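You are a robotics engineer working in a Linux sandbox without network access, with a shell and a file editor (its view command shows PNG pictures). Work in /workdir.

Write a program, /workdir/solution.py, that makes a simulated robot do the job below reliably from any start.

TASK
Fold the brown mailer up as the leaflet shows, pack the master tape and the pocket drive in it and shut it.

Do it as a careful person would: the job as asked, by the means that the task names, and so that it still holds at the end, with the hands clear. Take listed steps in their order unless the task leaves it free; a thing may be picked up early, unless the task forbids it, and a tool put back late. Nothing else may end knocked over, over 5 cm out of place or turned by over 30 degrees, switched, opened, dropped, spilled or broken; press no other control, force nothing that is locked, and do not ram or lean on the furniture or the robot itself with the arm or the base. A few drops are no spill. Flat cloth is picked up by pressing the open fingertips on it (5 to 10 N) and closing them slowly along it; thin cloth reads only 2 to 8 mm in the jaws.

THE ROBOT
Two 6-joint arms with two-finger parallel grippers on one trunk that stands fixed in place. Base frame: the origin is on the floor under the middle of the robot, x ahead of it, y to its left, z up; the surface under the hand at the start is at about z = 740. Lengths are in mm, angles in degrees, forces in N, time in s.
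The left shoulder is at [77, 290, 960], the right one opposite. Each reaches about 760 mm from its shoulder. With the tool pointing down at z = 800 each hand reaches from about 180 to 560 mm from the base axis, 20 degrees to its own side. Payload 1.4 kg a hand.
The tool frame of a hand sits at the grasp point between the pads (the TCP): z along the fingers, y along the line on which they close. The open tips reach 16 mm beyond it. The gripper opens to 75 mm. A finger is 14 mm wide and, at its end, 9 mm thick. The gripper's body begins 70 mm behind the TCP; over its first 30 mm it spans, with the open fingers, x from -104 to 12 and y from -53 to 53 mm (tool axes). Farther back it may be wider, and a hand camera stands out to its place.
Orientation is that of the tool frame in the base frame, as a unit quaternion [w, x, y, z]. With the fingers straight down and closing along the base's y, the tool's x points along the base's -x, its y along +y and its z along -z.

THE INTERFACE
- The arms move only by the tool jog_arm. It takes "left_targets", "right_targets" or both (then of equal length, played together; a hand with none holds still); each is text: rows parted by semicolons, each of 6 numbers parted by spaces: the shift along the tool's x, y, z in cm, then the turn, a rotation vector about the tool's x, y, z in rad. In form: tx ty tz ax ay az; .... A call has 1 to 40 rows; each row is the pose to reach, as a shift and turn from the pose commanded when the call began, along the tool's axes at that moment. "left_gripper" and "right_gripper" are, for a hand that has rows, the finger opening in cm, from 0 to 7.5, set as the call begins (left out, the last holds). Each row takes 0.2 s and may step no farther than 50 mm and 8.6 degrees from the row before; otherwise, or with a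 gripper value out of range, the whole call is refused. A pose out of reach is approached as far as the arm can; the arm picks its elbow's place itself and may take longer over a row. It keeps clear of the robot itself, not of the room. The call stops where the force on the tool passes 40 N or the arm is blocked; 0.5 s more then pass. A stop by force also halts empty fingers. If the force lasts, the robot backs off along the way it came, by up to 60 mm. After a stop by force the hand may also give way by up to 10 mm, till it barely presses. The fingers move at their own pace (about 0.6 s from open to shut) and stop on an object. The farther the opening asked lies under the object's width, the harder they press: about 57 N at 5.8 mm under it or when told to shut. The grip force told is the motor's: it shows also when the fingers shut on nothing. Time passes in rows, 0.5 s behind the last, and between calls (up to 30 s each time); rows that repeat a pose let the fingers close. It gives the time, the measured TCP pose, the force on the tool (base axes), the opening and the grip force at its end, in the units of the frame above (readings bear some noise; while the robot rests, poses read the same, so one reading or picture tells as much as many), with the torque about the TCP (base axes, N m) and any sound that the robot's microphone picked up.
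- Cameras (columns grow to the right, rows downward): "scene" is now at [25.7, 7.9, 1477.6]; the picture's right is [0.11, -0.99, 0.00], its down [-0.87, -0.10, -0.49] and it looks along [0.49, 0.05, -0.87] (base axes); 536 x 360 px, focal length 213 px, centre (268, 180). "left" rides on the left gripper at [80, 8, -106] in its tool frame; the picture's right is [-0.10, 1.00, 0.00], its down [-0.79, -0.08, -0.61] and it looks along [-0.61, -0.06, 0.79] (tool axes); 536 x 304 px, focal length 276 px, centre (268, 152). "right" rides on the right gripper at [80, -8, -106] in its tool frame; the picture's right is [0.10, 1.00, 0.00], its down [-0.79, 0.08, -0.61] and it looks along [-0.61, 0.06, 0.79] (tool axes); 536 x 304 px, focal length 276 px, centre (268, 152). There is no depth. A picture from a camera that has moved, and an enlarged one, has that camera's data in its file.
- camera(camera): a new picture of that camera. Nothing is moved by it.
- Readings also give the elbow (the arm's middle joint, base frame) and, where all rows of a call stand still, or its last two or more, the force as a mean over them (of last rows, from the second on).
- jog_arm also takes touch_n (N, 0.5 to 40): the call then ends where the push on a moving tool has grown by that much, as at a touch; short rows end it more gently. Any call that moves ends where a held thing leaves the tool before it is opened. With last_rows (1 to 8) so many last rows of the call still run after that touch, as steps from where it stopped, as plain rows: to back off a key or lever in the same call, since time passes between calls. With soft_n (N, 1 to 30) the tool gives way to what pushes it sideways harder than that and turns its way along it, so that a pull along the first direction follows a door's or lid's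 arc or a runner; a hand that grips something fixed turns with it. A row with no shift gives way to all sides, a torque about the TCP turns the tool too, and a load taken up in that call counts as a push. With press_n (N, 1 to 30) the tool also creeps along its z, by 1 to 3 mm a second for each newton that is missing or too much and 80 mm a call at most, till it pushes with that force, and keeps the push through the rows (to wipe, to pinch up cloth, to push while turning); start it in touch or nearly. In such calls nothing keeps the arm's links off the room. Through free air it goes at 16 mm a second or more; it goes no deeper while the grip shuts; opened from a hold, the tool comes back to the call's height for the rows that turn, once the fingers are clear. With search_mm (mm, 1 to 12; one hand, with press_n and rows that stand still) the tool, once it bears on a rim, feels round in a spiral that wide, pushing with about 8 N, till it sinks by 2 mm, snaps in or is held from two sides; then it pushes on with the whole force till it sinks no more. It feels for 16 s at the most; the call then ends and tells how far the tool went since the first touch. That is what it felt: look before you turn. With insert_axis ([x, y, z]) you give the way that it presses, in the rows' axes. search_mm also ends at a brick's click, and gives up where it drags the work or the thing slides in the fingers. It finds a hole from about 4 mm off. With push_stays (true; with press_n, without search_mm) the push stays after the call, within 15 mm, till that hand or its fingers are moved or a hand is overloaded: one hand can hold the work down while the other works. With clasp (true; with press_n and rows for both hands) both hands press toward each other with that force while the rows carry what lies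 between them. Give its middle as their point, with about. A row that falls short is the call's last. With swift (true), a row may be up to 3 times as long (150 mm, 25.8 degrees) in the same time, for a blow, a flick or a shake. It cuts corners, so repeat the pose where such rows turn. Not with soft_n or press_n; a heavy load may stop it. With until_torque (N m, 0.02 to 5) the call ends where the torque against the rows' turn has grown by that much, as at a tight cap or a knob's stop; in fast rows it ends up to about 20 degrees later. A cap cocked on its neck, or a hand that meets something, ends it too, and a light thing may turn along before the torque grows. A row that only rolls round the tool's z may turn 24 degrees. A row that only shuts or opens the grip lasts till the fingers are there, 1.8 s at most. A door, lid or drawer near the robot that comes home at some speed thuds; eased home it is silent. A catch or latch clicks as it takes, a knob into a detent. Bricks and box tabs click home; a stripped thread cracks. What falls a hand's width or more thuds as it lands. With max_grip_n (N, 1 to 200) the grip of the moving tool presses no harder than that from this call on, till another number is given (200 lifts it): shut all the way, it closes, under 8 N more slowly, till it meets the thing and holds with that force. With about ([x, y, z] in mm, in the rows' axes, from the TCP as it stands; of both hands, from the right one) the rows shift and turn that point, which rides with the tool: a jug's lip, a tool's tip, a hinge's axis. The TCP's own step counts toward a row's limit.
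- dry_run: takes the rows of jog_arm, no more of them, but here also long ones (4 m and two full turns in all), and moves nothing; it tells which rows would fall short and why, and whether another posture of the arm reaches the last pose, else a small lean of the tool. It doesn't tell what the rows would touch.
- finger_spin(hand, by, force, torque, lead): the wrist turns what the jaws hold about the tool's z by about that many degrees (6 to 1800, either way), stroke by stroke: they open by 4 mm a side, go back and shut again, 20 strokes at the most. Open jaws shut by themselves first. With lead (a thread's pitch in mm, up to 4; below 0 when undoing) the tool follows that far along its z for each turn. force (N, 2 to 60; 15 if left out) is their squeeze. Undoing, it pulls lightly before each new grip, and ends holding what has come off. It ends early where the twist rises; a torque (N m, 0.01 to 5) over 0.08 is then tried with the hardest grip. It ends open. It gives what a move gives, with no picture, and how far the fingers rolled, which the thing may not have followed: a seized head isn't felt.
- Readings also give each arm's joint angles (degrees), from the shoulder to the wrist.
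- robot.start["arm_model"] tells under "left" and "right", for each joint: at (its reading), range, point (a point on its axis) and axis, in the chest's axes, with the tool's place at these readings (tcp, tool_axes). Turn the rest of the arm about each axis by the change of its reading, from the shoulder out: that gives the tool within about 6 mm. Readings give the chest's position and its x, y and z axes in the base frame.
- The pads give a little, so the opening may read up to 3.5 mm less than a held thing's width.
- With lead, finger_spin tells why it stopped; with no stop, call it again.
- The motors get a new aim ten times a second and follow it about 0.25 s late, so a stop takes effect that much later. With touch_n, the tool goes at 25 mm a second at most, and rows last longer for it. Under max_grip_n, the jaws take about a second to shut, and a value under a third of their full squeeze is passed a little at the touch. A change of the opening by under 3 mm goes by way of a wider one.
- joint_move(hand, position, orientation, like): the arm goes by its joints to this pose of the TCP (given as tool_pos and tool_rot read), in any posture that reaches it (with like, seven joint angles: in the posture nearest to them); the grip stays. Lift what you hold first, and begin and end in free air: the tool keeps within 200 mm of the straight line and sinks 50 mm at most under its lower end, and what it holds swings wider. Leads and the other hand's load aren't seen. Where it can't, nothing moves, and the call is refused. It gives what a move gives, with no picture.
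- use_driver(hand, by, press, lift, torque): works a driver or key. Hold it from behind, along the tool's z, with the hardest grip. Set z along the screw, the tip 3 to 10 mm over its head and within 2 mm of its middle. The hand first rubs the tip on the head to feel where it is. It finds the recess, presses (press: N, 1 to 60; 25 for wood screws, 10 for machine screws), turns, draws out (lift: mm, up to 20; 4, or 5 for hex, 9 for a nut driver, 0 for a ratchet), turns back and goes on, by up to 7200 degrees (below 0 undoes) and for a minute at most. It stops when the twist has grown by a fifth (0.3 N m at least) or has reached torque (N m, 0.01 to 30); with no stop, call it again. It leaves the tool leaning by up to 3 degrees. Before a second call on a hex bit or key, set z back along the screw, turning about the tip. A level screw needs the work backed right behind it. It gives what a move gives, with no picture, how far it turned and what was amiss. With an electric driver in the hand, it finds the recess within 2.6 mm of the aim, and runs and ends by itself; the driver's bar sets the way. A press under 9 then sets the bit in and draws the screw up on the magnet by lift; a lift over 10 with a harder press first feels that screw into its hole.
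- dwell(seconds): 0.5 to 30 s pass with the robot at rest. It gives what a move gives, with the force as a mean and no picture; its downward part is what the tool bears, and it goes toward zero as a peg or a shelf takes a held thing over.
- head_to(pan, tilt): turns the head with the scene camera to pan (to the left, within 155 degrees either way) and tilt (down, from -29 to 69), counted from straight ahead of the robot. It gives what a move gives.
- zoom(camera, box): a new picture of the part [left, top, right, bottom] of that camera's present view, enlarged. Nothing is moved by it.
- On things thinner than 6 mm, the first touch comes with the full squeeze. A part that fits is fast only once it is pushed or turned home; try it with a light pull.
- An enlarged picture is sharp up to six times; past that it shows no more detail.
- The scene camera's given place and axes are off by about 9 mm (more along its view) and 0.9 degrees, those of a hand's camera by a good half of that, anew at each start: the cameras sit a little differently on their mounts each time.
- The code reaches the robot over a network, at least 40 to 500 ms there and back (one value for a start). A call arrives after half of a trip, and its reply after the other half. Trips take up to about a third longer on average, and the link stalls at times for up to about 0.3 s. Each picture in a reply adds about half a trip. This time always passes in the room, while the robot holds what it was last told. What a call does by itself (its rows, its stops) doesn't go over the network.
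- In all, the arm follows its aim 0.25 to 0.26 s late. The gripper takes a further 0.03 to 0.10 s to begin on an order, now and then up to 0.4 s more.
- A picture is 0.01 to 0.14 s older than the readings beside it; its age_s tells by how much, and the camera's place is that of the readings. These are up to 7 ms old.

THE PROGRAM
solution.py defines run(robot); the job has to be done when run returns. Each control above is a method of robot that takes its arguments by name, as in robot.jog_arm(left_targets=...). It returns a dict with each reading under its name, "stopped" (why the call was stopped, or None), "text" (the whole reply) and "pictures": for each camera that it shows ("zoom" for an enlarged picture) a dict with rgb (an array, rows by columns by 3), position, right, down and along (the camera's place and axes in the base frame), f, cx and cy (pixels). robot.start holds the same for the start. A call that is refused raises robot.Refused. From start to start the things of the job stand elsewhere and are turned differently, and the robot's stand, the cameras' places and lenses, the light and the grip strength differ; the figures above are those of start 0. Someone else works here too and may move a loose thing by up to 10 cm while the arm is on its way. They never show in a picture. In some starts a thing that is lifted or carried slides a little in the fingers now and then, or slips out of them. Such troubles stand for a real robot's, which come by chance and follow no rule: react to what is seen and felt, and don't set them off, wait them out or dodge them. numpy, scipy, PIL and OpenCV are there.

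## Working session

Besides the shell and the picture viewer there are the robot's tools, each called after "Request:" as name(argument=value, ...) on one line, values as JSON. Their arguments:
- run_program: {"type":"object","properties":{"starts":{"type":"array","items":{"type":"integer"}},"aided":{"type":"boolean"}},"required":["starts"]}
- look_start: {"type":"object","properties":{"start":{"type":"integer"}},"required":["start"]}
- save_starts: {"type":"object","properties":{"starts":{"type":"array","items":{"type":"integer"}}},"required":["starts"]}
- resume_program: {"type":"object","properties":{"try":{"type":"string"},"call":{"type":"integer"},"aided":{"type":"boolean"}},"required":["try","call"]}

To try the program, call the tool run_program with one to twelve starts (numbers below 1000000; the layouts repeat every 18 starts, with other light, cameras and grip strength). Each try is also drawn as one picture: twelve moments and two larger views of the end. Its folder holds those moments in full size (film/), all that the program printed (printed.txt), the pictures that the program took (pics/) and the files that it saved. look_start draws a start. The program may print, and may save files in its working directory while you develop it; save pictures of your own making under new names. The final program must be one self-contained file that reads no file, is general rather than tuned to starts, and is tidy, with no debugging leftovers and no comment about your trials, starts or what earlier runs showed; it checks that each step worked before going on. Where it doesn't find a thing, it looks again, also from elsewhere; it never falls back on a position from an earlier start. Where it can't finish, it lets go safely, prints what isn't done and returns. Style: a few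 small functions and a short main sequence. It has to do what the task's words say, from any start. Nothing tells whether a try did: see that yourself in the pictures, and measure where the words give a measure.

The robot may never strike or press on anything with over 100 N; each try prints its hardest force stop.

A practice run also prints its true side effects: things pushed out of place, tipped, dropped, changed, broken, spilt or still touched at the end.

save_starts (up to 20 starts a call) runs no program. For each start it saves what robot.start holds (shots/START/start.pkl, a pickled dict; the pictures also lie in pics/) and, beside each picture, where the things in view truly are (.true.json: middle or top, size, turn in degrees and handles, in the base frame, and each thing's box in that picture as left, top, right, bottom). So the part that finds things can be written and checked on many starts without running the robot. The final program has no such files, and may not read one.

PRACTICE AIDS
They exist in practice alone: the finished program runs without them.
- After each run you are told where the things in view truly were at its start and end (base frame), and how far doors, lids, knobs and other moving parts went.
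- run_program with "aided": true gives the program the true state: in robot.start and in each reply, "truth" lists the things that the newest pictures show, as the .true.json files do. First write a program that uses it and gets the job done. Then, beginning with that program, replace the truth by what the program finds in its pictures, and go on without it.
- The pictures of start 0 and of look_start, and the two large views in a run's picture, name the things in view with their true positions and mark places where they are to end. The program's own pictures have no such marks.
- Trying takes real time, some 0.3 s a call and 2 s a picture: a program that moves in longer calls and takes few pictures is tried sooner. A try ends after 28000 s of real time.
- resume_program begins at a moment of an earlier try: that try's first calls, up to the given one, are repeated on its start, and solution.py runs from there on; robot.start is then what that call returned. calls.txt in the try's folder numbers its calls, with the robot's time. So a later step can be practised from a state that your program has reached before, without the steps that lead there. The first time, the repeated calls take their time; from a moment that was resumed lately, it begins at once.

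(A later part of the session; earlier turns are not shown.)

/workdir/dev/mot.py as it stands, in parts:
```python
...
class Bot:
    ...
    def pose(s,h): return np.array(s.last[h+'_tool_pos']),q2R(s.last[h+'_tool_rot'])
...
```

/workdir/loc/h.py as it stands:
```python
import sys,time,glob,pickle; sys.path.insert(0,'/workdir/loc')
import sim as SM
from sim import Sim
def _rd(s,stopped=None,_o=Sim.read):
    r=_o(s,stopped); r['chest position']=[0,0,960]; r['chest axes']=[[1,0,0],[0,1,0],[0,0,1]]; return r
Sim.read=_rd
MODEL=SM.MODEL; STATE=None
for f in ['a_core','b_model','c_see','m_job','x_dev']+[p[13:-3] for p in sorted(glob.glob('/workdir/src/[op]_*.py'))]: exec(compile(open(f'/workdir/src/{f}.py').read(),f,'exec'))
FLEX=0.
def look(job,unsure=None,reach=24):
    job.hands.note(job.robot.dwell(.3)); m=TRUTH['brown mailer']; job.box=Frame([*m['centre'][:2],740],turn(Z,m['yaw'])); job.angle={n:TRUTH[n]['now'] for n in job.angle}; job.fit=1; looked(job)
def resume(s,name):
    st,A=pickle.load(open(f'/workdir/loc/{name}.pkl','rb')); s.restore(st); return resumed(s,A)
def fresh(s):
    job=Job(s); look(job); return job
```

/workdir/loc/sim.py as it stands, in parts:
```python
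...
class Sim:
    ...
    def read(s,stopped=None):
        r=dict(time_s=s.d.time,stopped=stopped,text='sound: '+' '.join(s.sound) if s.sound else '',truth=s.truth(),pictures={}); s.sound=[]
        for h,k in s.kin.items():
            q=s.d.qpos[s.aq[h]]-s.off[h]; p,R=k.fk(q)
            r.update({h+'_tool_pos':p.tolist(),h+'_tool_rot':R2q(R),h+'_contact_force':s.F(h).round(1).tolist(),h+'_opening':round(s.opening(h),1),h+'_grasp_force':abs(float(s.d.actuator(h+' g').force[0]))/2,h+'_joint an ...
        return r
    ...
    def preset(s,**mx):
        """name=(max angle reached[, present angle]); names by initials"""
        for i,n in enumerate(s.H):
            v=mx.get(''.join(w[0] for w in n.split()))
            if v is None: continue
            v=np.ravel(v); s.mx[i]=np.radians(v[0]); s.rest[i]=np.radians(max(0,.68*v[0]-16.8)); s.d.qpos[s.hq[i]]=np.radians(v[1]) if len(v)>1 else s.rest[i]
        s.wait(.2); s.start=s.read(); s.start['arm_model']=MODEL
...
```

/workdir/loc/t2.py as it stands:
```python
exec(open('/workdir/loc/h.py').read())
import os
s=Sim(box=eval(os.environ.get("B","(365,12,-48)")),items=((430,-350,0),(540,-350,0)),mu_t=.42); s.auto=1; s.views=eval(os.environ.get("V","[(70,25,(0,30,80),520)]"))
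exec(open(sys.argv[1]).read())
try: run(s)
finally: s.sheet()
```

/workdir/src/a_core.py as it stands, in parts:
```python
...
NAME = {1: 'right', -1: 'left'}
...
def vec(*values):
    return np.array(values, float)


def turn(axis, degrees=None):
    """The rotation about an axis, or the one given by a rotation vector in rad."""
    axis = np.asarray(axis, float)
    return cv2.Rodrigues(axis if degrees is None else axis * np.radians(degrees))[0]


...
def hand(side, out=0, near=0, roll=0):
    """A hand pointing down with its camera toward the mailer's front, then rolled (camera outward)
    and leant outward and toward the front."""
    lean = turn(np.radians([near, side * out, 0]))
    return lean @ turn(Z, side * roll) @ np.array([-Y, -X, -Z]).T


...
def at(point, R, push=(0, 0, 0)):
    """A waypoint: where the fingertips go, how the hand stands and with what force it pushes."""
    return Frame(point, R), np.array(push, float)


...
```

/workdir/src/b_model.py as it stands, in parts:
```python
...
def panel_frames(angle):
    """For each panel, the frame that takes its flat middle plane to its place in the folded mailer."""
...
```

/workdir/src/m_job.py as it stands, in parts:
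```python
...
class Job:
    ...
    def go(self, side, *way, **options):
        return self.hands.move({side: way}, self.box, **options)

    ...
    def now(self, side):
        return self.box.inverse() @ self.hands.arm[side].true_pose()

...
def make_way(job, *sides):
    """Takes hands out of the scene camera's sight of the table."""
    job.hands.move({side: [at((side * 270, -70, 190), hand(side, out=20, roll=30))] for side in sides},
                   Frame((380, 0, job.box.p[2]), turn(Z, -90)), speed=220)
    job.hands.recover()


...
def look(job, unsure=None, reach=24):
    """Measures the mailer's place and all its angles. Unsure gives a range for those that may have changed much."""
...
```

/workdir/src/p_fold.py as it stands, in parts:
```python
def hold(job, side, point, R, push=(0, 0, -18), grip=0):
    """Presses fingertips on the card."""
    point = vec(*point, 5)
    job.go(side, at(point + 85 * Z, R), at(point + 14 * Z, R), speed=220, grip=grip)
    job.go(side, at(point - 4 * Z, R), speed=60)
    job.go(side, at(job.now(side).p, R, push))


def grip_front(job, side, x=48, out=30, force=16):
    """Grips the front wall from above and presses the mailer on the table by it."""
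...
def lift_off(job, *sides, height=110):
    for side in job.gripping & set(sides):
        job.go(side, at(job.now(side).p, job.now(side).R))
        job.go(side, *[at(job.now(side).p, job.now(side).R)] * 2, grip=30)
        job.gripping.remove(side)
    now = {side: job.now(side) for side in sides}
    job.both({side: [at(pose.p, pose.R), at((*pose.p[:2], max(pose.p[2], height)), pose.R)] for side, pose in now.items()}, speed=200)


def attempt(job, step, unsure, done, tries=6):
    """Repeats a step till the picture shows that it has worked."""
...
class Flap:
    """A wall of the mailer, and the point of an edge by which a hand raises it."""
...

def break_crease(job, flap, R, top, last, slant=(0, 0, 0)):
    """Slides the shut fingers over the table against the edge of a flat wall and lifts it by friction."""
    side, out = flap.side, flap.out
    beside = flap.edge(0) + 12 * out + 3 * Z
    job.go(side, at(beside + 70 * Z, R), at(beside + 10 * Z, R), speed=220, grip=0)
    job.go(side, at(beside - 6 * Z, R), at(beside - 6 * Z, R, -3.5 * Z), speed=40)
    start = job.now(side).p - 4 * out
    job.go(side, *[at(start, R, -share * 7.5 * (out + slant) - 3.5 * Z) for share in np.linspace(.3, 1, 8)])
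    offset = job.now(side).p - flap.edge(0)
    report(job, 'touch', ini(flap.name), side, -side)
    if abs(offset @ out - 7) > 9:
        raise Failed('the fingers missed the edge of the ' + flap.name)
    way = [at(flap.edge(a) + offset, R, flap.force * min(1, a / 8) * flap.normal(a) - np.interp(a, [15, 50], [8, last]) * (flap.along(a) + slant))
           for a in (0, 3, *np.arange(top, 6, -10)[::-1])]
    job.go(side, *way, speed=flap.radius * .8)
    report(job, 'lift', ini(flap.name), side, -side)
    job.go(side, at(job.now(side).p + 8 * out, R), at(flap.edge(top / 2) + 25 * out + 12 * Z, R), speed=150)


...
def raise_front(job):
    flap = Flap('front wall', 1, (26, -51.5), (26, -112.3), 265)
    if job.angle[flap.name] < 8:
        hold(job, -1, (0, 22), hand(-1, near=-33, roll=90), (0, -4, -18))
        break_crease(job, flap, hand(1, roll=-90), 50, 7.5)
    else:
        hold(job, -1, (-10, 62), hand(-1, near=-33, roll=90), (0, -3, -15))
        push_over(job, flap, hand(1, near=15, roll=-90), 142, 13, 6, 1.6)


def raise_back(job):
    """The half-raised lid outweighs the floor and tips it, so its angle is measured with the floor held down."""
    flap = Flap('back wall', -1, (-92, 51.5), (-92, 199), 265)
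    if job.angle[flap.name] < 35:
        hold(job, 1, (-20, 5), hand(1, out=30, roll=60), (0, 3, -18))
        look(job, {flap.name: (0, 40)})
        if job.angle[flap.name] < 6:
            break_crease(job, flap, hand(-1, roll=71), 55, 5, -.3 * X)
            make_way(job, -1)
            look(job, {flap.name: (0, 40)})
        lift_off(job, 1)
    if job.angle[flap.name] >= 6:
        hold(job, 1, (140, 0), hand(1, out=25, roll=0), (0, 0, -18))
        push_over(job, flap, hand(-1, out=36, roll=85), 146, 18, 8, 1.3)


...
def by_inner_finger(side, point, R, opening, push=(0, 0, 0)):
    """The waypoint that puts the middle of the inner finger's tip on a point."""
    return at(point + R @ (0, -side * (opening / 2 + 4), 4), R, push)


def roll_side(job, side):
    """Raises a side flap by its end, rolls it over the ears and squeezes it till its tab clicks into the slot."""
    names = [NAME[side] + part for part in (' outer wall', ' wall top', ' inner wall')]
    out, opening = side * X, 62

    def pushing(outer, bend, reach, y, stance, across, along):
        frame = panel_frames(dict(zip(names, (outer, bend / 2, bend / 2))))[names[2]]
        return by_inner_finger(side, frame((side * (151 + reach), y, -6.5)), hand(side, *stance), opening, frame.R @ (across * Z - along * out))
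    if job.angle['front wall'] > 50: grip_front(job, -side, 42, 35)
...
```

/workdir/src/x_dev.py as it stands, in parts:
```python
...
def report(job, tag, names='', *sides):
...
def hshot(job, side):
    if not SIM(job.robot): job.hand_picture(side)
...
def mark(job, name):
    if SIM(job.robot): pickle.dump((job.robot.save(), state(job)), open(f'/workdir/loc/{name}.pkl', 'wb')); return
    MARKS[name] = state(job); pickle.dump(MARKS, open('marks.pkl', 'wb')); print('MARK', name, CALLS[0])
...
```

```bash
cd /workdir
python3 - <<'E'
p='src/p_fold.py'; s=open(p).read()
s=s.replace("def break_crease(job, flap, R, top, last, slant=(0, 0, 0)):","def break_crease(job, flap, R, top, squeeze, slant=(0, 0, 0)):")
s=s.replace("-share * 7.5 * (out + slant)","-share * min(squeeze[1][0], 7.5) * (out + slant)").replace("np.interp(a, [15, 50], [8, last])","np.interp(a, *squeeze)")
s=s.replace("50, 7.5)","50, ([15, 50], [8, 7.5]))").replace("55, 5, -.3 * X)","55, ([15, 50], [8, 5]), -.3 * X)")
s=s.replace("""[at(pose.p, pose.R), at((*pose.p[:2], max(pose.p[2], height)), pose.R)]""","""[at(pose.p, pose.R), at(pose(min(0, height - pose.p[2]) * 0 * Z - max(0, height - pose.p[2]) * Z), pose.R)]""".replace("min(0, height - pose.p[2]) * 0 * Z - ","-"))
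i=s.index("def roll_side")
s=s[:i]+'''def side_parts(side):
    return [NAME[side] + part for part in (' outer wall', ' wall top', ' inner wall')]


def strip_frame(side, outer, bend):
    return panel_frames(dict(zip(side_parts(side), (outer, bend / 2, bend / 2))))[side_parts(side)[2]]


def roll_over(job, side):
    """Pushes a half-raised side flap up, over the ears and down with one finger, while the other comes to lie outside."""
    out, opening, overlap = side * X, 62, 20
    names = ' '.join(map(ini, side_parts(side)))

    def behind(outer, bend, across=0., along=0., gap=5):
        frame, slope = strip_frame(side, outer, bend), outer + bend
        lean, near = np.interp(slope, [60, 130, 180, 240], [0, 15, 15, 0]), np.interp(slope, [40, 100], [0, 30])
        u = turn(-side * Y, max(slope, 90 - lean))
        point = frame((side * 209.5, np.interp(slope, [40, 120], [-20, 0]), -1.5)) - u @ (overlap * out + gap * Z)
        return by_inner_finger(side, np.maximum(point, (-np.inf, -np.inf, 8)), hand(side, lean, near), opening, frame.R @ (across * Z - along * out))
    outer, top, inner = (job.angle[name] for name in side_parts(side))
    bend, first = top + inner, behind(outer, top + inner, gap=20)[0]
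    job.go(side, at(first.p + 10 * out + 60 * Z, first.R), at(first.p, first.R), speed=220, grip=opening)
    steps = [(o, bend + np.interp(o - outer, [0, 20], [0, 22]), np.interp(o - outer, [0, 15], [.5, 1.7]), np.interp(o + bend, [30, 70], [2, 0]))
             for o in np.linspace(outer, 90, 7)]
    steps += [(90, b, 3.3, np.interp(b, [90, 130], [0, -2])) for b in np.linspace(min(bend + 22, 130), 152, 9)[1:]]
    for i, step in enumerate(steps):
        job.go(side, behind(*step), speed=70)
        report(job, 'roll %d %d' % step[:2], names, side)
        if i in (6, 10, 14): hshot(job, -side)


def squeeze_home(job, side):
    names = ' '.join(map(ini, side_parts(side)))
    R = hand(side, 0, 30)
    for gap in (48, 34, 22, 14, 0):
        job.go(side, *[by_inner_finger(side, vec(side * min(58 + (62 - gap) / 4, 69), 0, 22), R, gap, -2 * Z)] * 2, grip=gap)
        report(job, 'shut%d clicks %d' % (gap, job.hands.clicks), names + ' fw bw', side)
        if gap in (34, 0): hshot(job, side); hshot(job, -side)
    job.go(side, *[at(job.now(side).p, R)] * 2, grip=34)
    report(job, 'open', names + ' fw bw', side)


def fold_side(job, side):
    names = side_parts(side)
    if job.angle['front wall'] > 50: grip_front(job, -side, 42, 35)
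    else: hold(job, -side, (-side * 45, -10), hand(-side, out=35, roll=90))

    def end_height():
        return panel_frames(job.angle)[names[2]]((side * 209.5, 0, 0))[2]
    if end_height() < 15:
        break_crease(job, Flap(names[0], side, (side * 83.3, -27), (side * 209.5, -27), 160), hand(side), 55, ([3, 15], [6, 3]))
        make_way(job, side)
        look(job, dict.fromkeys(names[:2], (0, 50)))
    if end_height() >= 15:
        roll_over(job, side)
        lift_off(job, -side)
        squeeze_home(job, side)
'''
open(p,'w').write(s)
E
grep -n "pose(" src/p_fold.py | head -3
cat > dev/m12.py <<'E'
def run(robot):
    job = resume(robot, 'earsleft'); robot.preset(bw=(135, 70), row=(42,), rwt=(42,), low=(42,), lwt=(42,)); robot.rest[robot.H.index('back wall')] = np.radians(72); look(job)
    for side in (1, -1):
        parts = dict.fromkeys(side_parts(side), (0, 110))
        attempt(job, lambda job: fold_side(job, side), parts, lambda: min(job.angle[n] for n in parts) > 70, 1); mark(job, 'side' + NAME[side])
E
time V="[(0,8,(70,0,70),330,320,240)]" python3 loc/t2.py dev/m12.py 2>&1 | sed -E 's/ +/ /g; s/box \[.*\] -?[0-9]+\/0//' | cut -c1-200
```

```text
29:    job.both({side: [at(pose.p, pose.R), at(pose(-max(0, height - pose.p[2]) * Z), pose.R)] for side, pose in now.items()}, speed=200)
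look #108 fit 1.00 box [389.4 -0.2 740. ] -89.9 err [0. 0.] 0.0 tilt 0 fw=80(80) bw=70(70) rfe=82(82) rbe=72(72) row=11(11) rwt=12(12) lfe=90(90) lbe=72(72) low=11(11) lwt=12(12)
roll 11 11 #114 t=223  row=9 rwt=14 riw=1 R [244.7 -19.5 14.4] F [-1.7 -0.1 -1.6] op 61.9 NEAR L.f|fw R.f|riw
roll 24 26 #115 t=225  row=20 rwt=26 riw=4 R [224.2 -15.6 51.2] F [-2.2 0.2 -0.9] op 61.9 NEAR L.f|fw R.f|riw
roll 37 33 #116 t=226  row=25 rwt=41 riw=7 R [198.9 -12.3 74.8] F [-2.4 1. -2.4] op 61.8 NEAR L.f|fw R.f|riw
roll 50 33 #117 t=227  row=34 rwt=48 riw=6 R [172.9 -6.8 86.9] F [-2.2 0.9 -1.9] op 61.9 NEAR L.f|fw R.f|riw
roll 63 33 #118 t=228  row=44 rwt=57 riw=6 R [149.2 -4. 93.3] F [-1.9 1. -1.2] op 61.9 NEAR L.f|fw R.f|riw
roll 76 33 #119 t=229  row=57 rwt=57 riw=6 R [123.7 -1.4 98.1] F [-1.9 1.5 -3.1] op 61.9 NEAR L.f|fw R.f|riw
roll 90 33 #120 t=230  row=72 rwt=56 riw=6 R [97. 0.4 95.5] F [-1.5 1.6 -3.4] op 62.0 NEAR L.f|fw R.f|riw
roll 90 48 #121 t=231  row=80 rwt=56 riw=6 R [83.4 1.1 89.9] F [-1.5 1.4 -4.2] op 62.0 NEAR L.f|fw R.f|riw
roll 90 63 #122 t=232  row=80 rwt=68 riw=6 R [77.8 0.9 80.7] F [-0.7 1.1 -4.1] op 62.0 NEAR L.f|fw R.f|riw
roll 90 78 #123 t=232  row=75 rwt=86 riw=6 R [78.3 0.6 68.8] F [-1. 1.1 -4.4] op 62.0 NEAR L.f|fw R.f|riw
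roll 90 92 #124 t=233  row=80 rwt=87 riw=8 R [72.6 0.7 63.7] F [-0.9 2.5 -7.5] op 62.0 NEAR L.f|fw R.f|riw
roll 90 107 #125 t=234  row=84 rwt=77 riw=26 R [67.6 0.8 57.9] F [ 0.2 2.9 -8.1] op 62.1 NEAR L.f|fw R.f|riw
roll 90 122 #126 t=235  row=90 rwt=72 riw=32 R [62.3 1.1 53.9] F [ 1.2 3.7 -9.6] op 62.1 NEAR L.f|fw R.f|riw
roll 90 137 #127 t=236  row=92 rwt=61 riw=49 R [62.1 1.4 50.5] F [ 2.2 4.8 -11.8] op 62.1 NEAR L.f|fw R.f|riw
roll 90 152 #128 t=236  row=88 rwt=70 riw=77 R [79.6 1.5 31.4] F [ 3.2 0.7 -3.6] op 62.1 NEAR L.f|fw R.f|riw
shut48 clicks 0 #132 t=241  row=88 rwt=71 riw=74 fw=79 bw=67 R [82.6 2.9 23.9] F [ 0.2 1.7 -5.3] op 48.0 NEAR L.f|fw R.f|riw
shut34 clicks 0 #133 t=242  row=88 rwt=70 riw=83 fw=79 bw=67 R [84.9 3.3 22.7] F [-0.1 1. -4.6] op 34.2 NEAR R.f|rfe R.f|riw R.f|row R.f|rwt
shut22 clicks 0 #134 t=243  row=89 rwt=67 riw=98 fw=79 bw=67 R [88. 3.1 21.4] F [-0.7 0.7 -4.2] op 22.4 NEAR R.f|rfe R.f|riw R.f|row R.f|rwt
shut14 clicks 0 #135 t=244  row=89 rwt=65 riw=109 fw=79 bw=67 R [87.3 3.1 20.6] F [-0.9 0.5 -3.9] op 14.6 NEAR R.f|rfe R.f|riw R.f|row R.f|rwt
shut0 clicks 0 #136 t=245  row=89 rwt=66 riw=115 fw=80 bw=65 R [73.5 2.4 19.2] F [ 0.1 0.1 -2.3] op 8.5 NEAR R.f|rfe R.f|riw R.f|row R.f|rwt
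open #137 t=246  row=88 rwt=67 riw=86 fw=80 bw=66 R [70. 3.7 20.2] F [ 0.7 -0.2 0.4] op 34.1 NEAR R.f|riw R.f|row R.f|rwt
away #141 t=253 box [ 246 -233 902] -40/43 NEAR L.f|fw L.f|lfe R.f|fw R.f|rfe R.f|riw R.f|row R.f|rwt
look #142 fit 1.00 box [ 246.1 -233.2 740. ] -39.5 err [0. 0.] 0.0 tilt 43 fw=80(80) bw=66(66) rfe=89(89) rbe=88(88) row=88(88) rwt=62(62) riw=85(85) lfe=90(90) lbe=72(72) low=11(11) lwt=12(12)
Traceback (most recent call last):
 File "/workdir/loc/t2.py", line 5, in <module>
 try: run(s)
 ~~~^^^
 File "<string>", line 5, in run
 File "p_fold", line 46, in attempt
Failed: the right outer wall and the right wall top and the right inner wall did not fold
real	0m28.032s
user	0m27.243s
sys	0m0.383s
```

```bash
cd /workdir; ls; wc -l src/*.py dev/*.py
```

```text
dev
loc
pics
runs
shots
solution.py
src
start0
  246 src/a_core.py
   92 src/b_model.py
  159 src/c_see.py
  209 src/m_job.py
   69 src/o_place.py
  227 src/p_fold.py
   90 src/x_dev.py
    8 dev/e1.py
   16 dev/e10.py
   17 dev/e2.py
   18 dev/e3.py
    5 dev/e4.py
   16 dev/e5.py
   16 dev/e6.py
   26 dev/e7.py
   27 dev/e8.py
   25 dev/e9.py
   38 dev/kin.py
   15 dev/m1.py
   19 dev/m10.py
    8 dev/m11.py
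    5 dev/m12.py
   26 dev/m2.py
   18 dev/m3.py
   11 dev/m4.py
   23 dev/m5.py
   25 dev/m6.py
   10 dev/m7.py
   33 dev/m8.py
    5 dev/m9.py
    2 dev/model.py
   86 dev/mot.py
   16 dev/sheet.py
    9 dev/t1.py
   27 dev/t2.py
   13 dev/t3.py
   13 dev/t4.py
   15 dev/t5.py
   17 dev/t6.py
   13 dev/v.py
   16 dev/v1.py
   19 dev/v2.py
   32 dev/v3.py
    8 dev/v4.py
   26 dev/v5.py
   19 dev/v6.py
 1833 total
```

```bash
cd /workdir; cat src/a_core.py src/b_model.py
```

```text
"""Fold the brown mailer, pack the master tape and the pocket drive, and shut it.

Lengths are in mm, angles in degrees and forces in N. The mailer's frame has its origin on the table
under the middle of its floor, X along its length, Y toward the lid and Z up. A side is +1 (right) or -1.
"""
import cv2
import numpy as np
from scipy.spatial.transform import Rotation

X, Y, Z = np.eye(3)
NAME = {1: 'right', -1: 'left'}
STIFFNESS = np.array([80, 80, 80, 10, 10, 10.])  # of the joints, N m per rad
FLEX = .055  # a loaded link gives way by this share of its joint's trail, and the readings don't show it
CUBE = np.mgrid[-1:2:2, -1:2:2, -1:2:2].reshape(3, -1).T
JOINTS = [0, 1, 3, 4, 5, 6]  # the third of the seven readings is no real joint
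TIP = 16.  # the fingertips lie this far beyond the TCP


class Failed(Exception):
    """A step did not work and can't be put right."""


def vec(*values):
    return np.array(values, float)


def turn(axis, degrees=None):
    """The rotation about an axis, or the one given by a rotation vector in rad."""
    axis = np.asarray(axis, float)
    return cv2.Rodrigues(axis if degrees is None else axis * np.radians(degrees))[0]


def rotvec(R):
    return Rotation.from_matrix(R).as_rotvec()


def wrap(degrees):
    return (degrees + 180) % 360 - 180


def sin(degrees):
    return np.sin(np.radians(degrees))


def cos(degrees):
    return np.cos(np.radians(degrees))


def hand(side, out=0, near=0, roll=0):
    """A hand pointing down with its camera toward the mailer's front, then rolled (camera outward)
    and leant outward and toward the front."""
    lean = turn(np.radians([near, side * out, 0]))
    return lean @ turn(Z, side * roll) @ np.array([-Y, -X, -Z]).T


class Frame:
    """A place and a rotation."""

    def __init__(self, p=(0, 0, 0), R=np.eye(3)):
        self.p, self.R = np.array(p, float), np.array(R, float)

    def __call__(self, points):
        return np.asarray(points, float) @ self.R.T + self.p

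    def __matmul__(self, other):
        return Frame(self(other.p), self.R @ other.R)

    def inverse(self):
        return Frame(-self.R.T @ self.p, self.R.T)

    def toward(self, other, share):
        return Frame(self.p + (other.p - self.p) * share, self.R @ turn(rotvec(self.R.T @ other.R) * share))

    def gap(self, other):
        return np.linalg.norm(self.p - other.p), np.degrees(np.linalg.norm(rotvec(self.R.T @ other.R)))

    @property
    def yaw(self):
        return np.degrees(np.arctan2(self.R[1, 0], self.R[0, 0]))


class Arm:
    """One arm's kinematics. Its poses are those of the point between the fingertips."""

    def __init__(self, side, reading, model):
        self.side, self.name = side, NAME[side]
        chest = Frame(reading['chest position'], np.array(reading['chest axes']).T)
        self.at = np.radians(model['at'])[JOINTS]
        self.limits = np.radians(model['range'])[JOINTS].T
        self.points = chest(model['point'])[JOINTS]
        axes = (np.array(model['axis']) @ chest.R.T)[JOINTS]
        self.axes = axes / np.linalg.norm(axes, axis=1)[:, None]
        tool = Rotation.from_matrix(np.array(model['tool_axes']).T).as_matrix()
        self.home = chest @ Frame(model['tcp'], tool) @ Frame(TIP * Z)
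        self.offset = np.zeros(6)  # from the joints' readings to their true angles
        self.shift = np.zeros(3)  # from where the arm is told to stand to where it does
        self.mount = Frame()  # from where the hand's camera is told to sit to where it does
        self.read(reading)
        self.settle()

    def read(self, reading):
        w, x, y, z = reading[self.name + '_tool_rot']
        self.pose = Frame(reading[self.name + '_tool_pos'], Rotation.from_quat([x, y, z, w]).as_matrix()) @ Frame(TIP * Z)
        self.q = self.solve(self.pose, np.radians(reading[self.name + '_joint angles'])[JOINTS])[0]
        self.opening = reading[self.name + '_opening']

    def settle(self):
        """Takes the present pose as what the motors were last told."""
        self.sent = self.pose
        self.aim, self.push = self.true_pose(), np.zeros(3)

    def links(self, q):
        """The pose at these joint angles, and a point and the axis of each joint."""
        link, points, axes = Frame(), [], []
        for point, axis, angle in zip(self.points, self.axes, q - self.at):
            points.append(link(point))
            axes.append(link.R @ axis)
            R = turn(axis * angle)
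            link = link @ Frame(point - R @ point, R)
        return link @ self.home, np.array(points), np.array(axes)

    def forward(self, q):
        """The pose and the Jacobian at these joint angles."""
        pose, points, axes = self.links(q)
        return pose, np.vstack([np.cross(axes, pose.p - points).T, axes.T])

    def solve(self, pose, q):
        """The joint angles near q for a pose, and by how much they miss it."""
        weight = vec(1, 1, 1, 200, 200, 200)
        for _ in range(40):
            now, J = self.forward(q)
            miss = weight * np.r_[pose.p - now.p, rotvec(pose.R @ now.R.T)]
            if np.linalg.norm(miss) < .05:
                break
            J = J * weight[:, None]
            step = np.linalg.solve(J.T @ J + 25 * np.eye(6), J.T @ miss)
            q = np.clip(q + step * min(1, .5 / np.abs(step).max()), *self.limits)
        return q, np.linalg.norm(miss)

    def loaded(self, pose, push, q):
        """What to tell the soft joints so that they push with a force at a true pose."""
        q, miss = self.solve(Frame(-self.shift) @ pose, q)
        trail = self.forward(q)[1][:3].T @ push / 1000 / STIFFNESS
        return self.links(q - self.offset + (1 + FLEX) * trail)[0], q, miss

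    def trail(self):
        return self.solve(self.sent, self.q)[0] - self.q

    def force(self):
        """The force with which the fingertips push, from how far the joints trail."""
        weight = vec(1, 1, 1, 6, 6, 6)
        lever = self.forward(self.q)[1][:3].T * weight[:, None] / 1000
        return np.linalg.lstsq(lever, STIFFNESS * self.trail() * weight, rcond=None)[0]

    def true_pose(self):
        return Frame(self.shift) @ self.links(self.q + self.offset - FLEX * self.trail())[0]

    def fingers(self):
        """Points whose hulls cover the fingers and the palm."""
        pose = self.true_pose()
        corners = (7, -6, 8), (7, 8, 8), (-12, -6, 6), (-12, 8, 6), (16, -6, -75), (16, 32, -75), (-70, -6, -60), (-70, 32, -60)
        return [pose([(x, side * (self.opening / 2 + y), z) for x, y, z in corners]) for side in NAME] \
            + [pose((-45, 0, -88) + CUBE * (60, 75, 12))]

    def parts(self):
        """Points whose hulls cover the whole arm."""
        pose, joints = self.true_pose(), self.links(self.q + self.offset)[1] + self.shift
        rods = [(joints[1], joints[2], 48), (joints[2], joints[3], 40), (joints[3], joints[4], 48),
                (joints[4], pose((-44, 0, -120)), 36), (pose((0, 0, -135)), pose((85, 0, -128)), 18)]
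        return self.fingers() + [np.r_[a + CUBE * radius, b + CUBE * radius] for a, b, radius in rods]


def at(point, R, push=(0, 0, 0)):
    """A waypoint: where the fingertips go, how the hand stands and with what force it pushes."""
    return Frame(point, R), np.array(push, float)


class Hands:
    """Moves both arms along waypoints."""

    def __init__(self, robot):
        self.robot = robot
        self.arm = {side: Arm(side, robot.start, robot.start['arm_model'][name]) for side, name in NAME.items()}
        self.clicks = 0
        self.lost = True  # whether the motors' aim may differ from what they were last told

    def note(self, reply):
        if 'left_tool_pos' in reply:
            for arm in self.arm.values():
                arm.read(reply)
        self.clicks += 'click' in reply['text']
        return reply

    def plan(self, arm, way, frame, speed):
        """Rows (told pose, meant pose, force) through the waypoints."""
        rows, q, last, last_push, told = [], arm.q, arm.aim, arm.push, arm.sent
        for pose, push in way:
            pose, push = frame @ pose, frame.R @ push
            shift, angle = last.gap(pose)
            count = max(shift / (speed / 5), angle / 6.5, np.linalg.norm(push - last_push) / 5, .1)
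            for share in np.linspace(0, 1, int(np.ceil(count)) + 1)[1:]:
                meant, force = last.toward(pose, share), last_push + (push - last_push) * share
                before, (target, q, miss) = q, arm.loaded(meant, force, q)
                self.check(arm, q, miss)
                shift, angle = told.gap(target)
                parts = int(max(shift / 42, angle / 8, np.abs(q - before).max() / .16)) + 1
                rows += [(told.toward(target, (i + 1) / parts), meant, force) for i in range(parts)]
                told = target
            last, last_push = pose, push
        return rows

    def check(self, arm, q, miss):
        if miss > 25:
            raise Failed('a pose is out of reach of the %s hand' % arm.name)

    def move(self, ways, frame=Frame(), speed=100, grip=None, **options):
        """Takes the hands through their waypoints together."""
        rows = {side: self.plan(self.arm[side], way, frame, speed) for side, way in ways.items()}
        count = max(len(r) for r in rows.values())
        rows = {side: [r[i * len(r) // count] for i in range(count)] for side, r in rows.items()}
        for first in range(0, count, 40):
            call = dict(options)
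            for side in rows:
                arm = self.arm[side]
                steps = [(arm.sent @ Frame(-TIP * Z)).inverse() @ row[0] @ Frame(-TIP * Z) for row in rows[side][first:first + 40]]
                call[arm.name + '_targets'] = '; '.join('%.3f %.3f %.3f %.5f %.5f %.5f' % (*s.p / 10, *rotvec(s.R)) for s in steps)
                if grip is not None:
                    call[arm.name + '_gripper'] = float(np.clip(grip, 0, 75)) / 10
            reply = self.note(self.robot.jog_arm(**call))
            if reply['stopped'] or 'as far as the arm can' in reply['text']:
                self.lost = True
                for arm in self.arm.values():
                    arm.settle()
                raise Failed('a move was cut short')
            for side in rows:
                arm = self.arm[side]
                arm.sent, arm.aim, arm.push = rows[side][first:first + 40][-1]

    def recover(self):
        """Tells both arms anew where to be, in the base frame. They must be in free air."""
        for arm in self.arm.values() if self.lost else ():
            tcp = arm.sent @ Frame(-TIP * Z)
            x, y, z, w = Rotation.from_matrix(tcp.R).as_quat().tolist()
            like = np.insert(np.degrees(arm.q), 2, 0).tolist()
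            self.note(self.robot.joint_move(hand=arm.name, position=tcp.p.tolist(), orientation=[w, x, y, z], like=like))
        self.lost = False


def flip(points, sx=1, sy=1):
    return [(x * sx, y * sy) for x, y in points]


def whole(half):
    return half + flip(half, -1)[::-1]


def blank():
    """Each panel of the mailer: its parent, a point of its crease, the crease's axis and its flat outline."""
    ear = [(80, 55), (123, 55), (127, 59), (127, 94), (102, 109), (80, 110.4)]
    wing = [(72, 115), (79, 116), (90, 120.5), (99, 126.5), (107, 134), (116, 145), (124, 157), (124, 187.5), (72, 205.5)]
    notch = [(11 * cos(a), 11 * sin(a) - 112.3) for a in (0, 30, 60, 90)]
    panels = {'floor': (None, (0, 0), X, whole([(80, -51.5), (83.3, -51.5), (83.3, 51.5), (80, 51.5)])),
              'front wall': ('floor', (0, -51.5), -X, whole([(80, -51.5), (80, -112.3)] + notch)),
              'back wall': ('floor', (0, 51.5), X, whole([(80, 51.5), (80, 112.3)])),
              'lid': ('back wall', (0, 112.3), X, whole([(72, 112.3), (72, 212.3)])),
              'tuck flap': ('lid', (0, 212.3), X, whole([(67.5, 212.3), (67.5, 251), (65.5, 259), (60, 265), (52, 267)]))}
    for side, name in NAME.items():
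        for part, parent, outline in (
                ('front ear', 'front wall', flip(ear, 1, -1)), ('back ear', 'back wall', ear), ('lid wing', 'lid', wing),
                ('outer wall', 'floor', [(83.3, -51.5), (89, -53), (144.3, -53), (144.3, 53), (89, 53), (83.3, 51.5)]),
                ('wall top', name + ' outer wall', [(144.3, -49), (151.1, -49), (151.1, 49), (144.3, 49)]),
                ('inner wall', name + ' wall top', [(151.1, -49), (209.5, -45.5), (209.5, 45.5), (151.1, 49)])):
            panels[name + ' ' + part] = (parent, (side * outline[0][0], 0), -side * Y, flip(outline, side))
    return panels


PANELS = blank()
SLOTS = [flip([(74, -11), (78.5, -11), (78.5, 11), (74, 11)], side) for side in NAME]
GRID = vec(220, 120)  # the flat blank is drawn in half millimetres from this far left and in front of the origin


def draw_blank():
    labels = np.full((800, 880), -1, np.int16)
    for label, outline in [*enumerate(p[3] for p in PANELS.values()), *((-1, slot) for slot in SLOTS)]:
        cv2.fillPoly(labels, [np.int32((outline + GRID) * 32)], label, shift=4)
    return labels


LABELS = draw_blank()


def panel_at(flat):
    """The number of the panel at each point of the flat blank, or -1."""
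    u, v = np.clip(np.nan_to_num((flat[..., :2] + GRID) * 2 + .5), 0, (879, 799)).astype(int).T
    return LABELS[v, u].T


def along_outline(outline, step):
    """Points along an outline, with their outward normals."""
    outline = np.array(outline, float)
    outline = outline if cv2.contourArea(np.float32(outline), True) > 0 else outline[::-1]
    for a, b in zip(outline, np.roll(outline, -1, axis=0)):
        length = np.linalg.norm(b - a)
        count = round(length / step)
        for i in range(count):
            yield vec(*(a + (b - a) * (i + .5) / count), 0), vec(b[1] - a[1], a[0] - b[0], 0) / length


def cut_edges():
    """Points on the cut edges of the blank: their panels, places and outward normals."""
    edges = [(i, p, n) for i, panel in enumerate(PANELS.values()) for p, n in along_outline(panel[3], 4)
             if panel_at(p + 1.2 * n) < 0]
    edges += [(0, p, -n) for slot in SLOTS for p, n in along_outline(slot, 2.2)]
    return [np.array(column) for column in zip(*edges)]


EDGE_PANEL, EDGE_POINT, EDGE_NORMAL = cut_edges()


def panel_frames(angle):
    """For each panel, the frame that takes its flat middle plane to its place in the folded mailer."""
    frames = {None: Frame(1.5 * Z)}
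    for name, (parent, point, axis, _) in PANELS.items():
        R, point = turn(axis, angle.get(name, 0)), vec(*point, 0)
        frames[name] = frames[parent] @ Frame(point - R @ point, R)
    return {name: frames[name] for name in PANELS}


def hidden(points, eye, frames):
    """Which of the points a panel hides from the eye."""
    behind = np.zeros(len(points), bool)
    for label, frame in enumerate(frames):
        start, end = frame.inverse()(eye), frame.inverse()(points)
        for height in (-1.2, 1.2):
            share = (start[2] - height) / (start[2] - end[:, 2] + 1e-9)
            behind |= (share > 0) & (share < 1) & (panel_at(start + share[:, None] * (end - start)) == label) \
                & ((1 - share) * np.linalg.norm(end - start, axis=1) > 1.5)
    return behind
```

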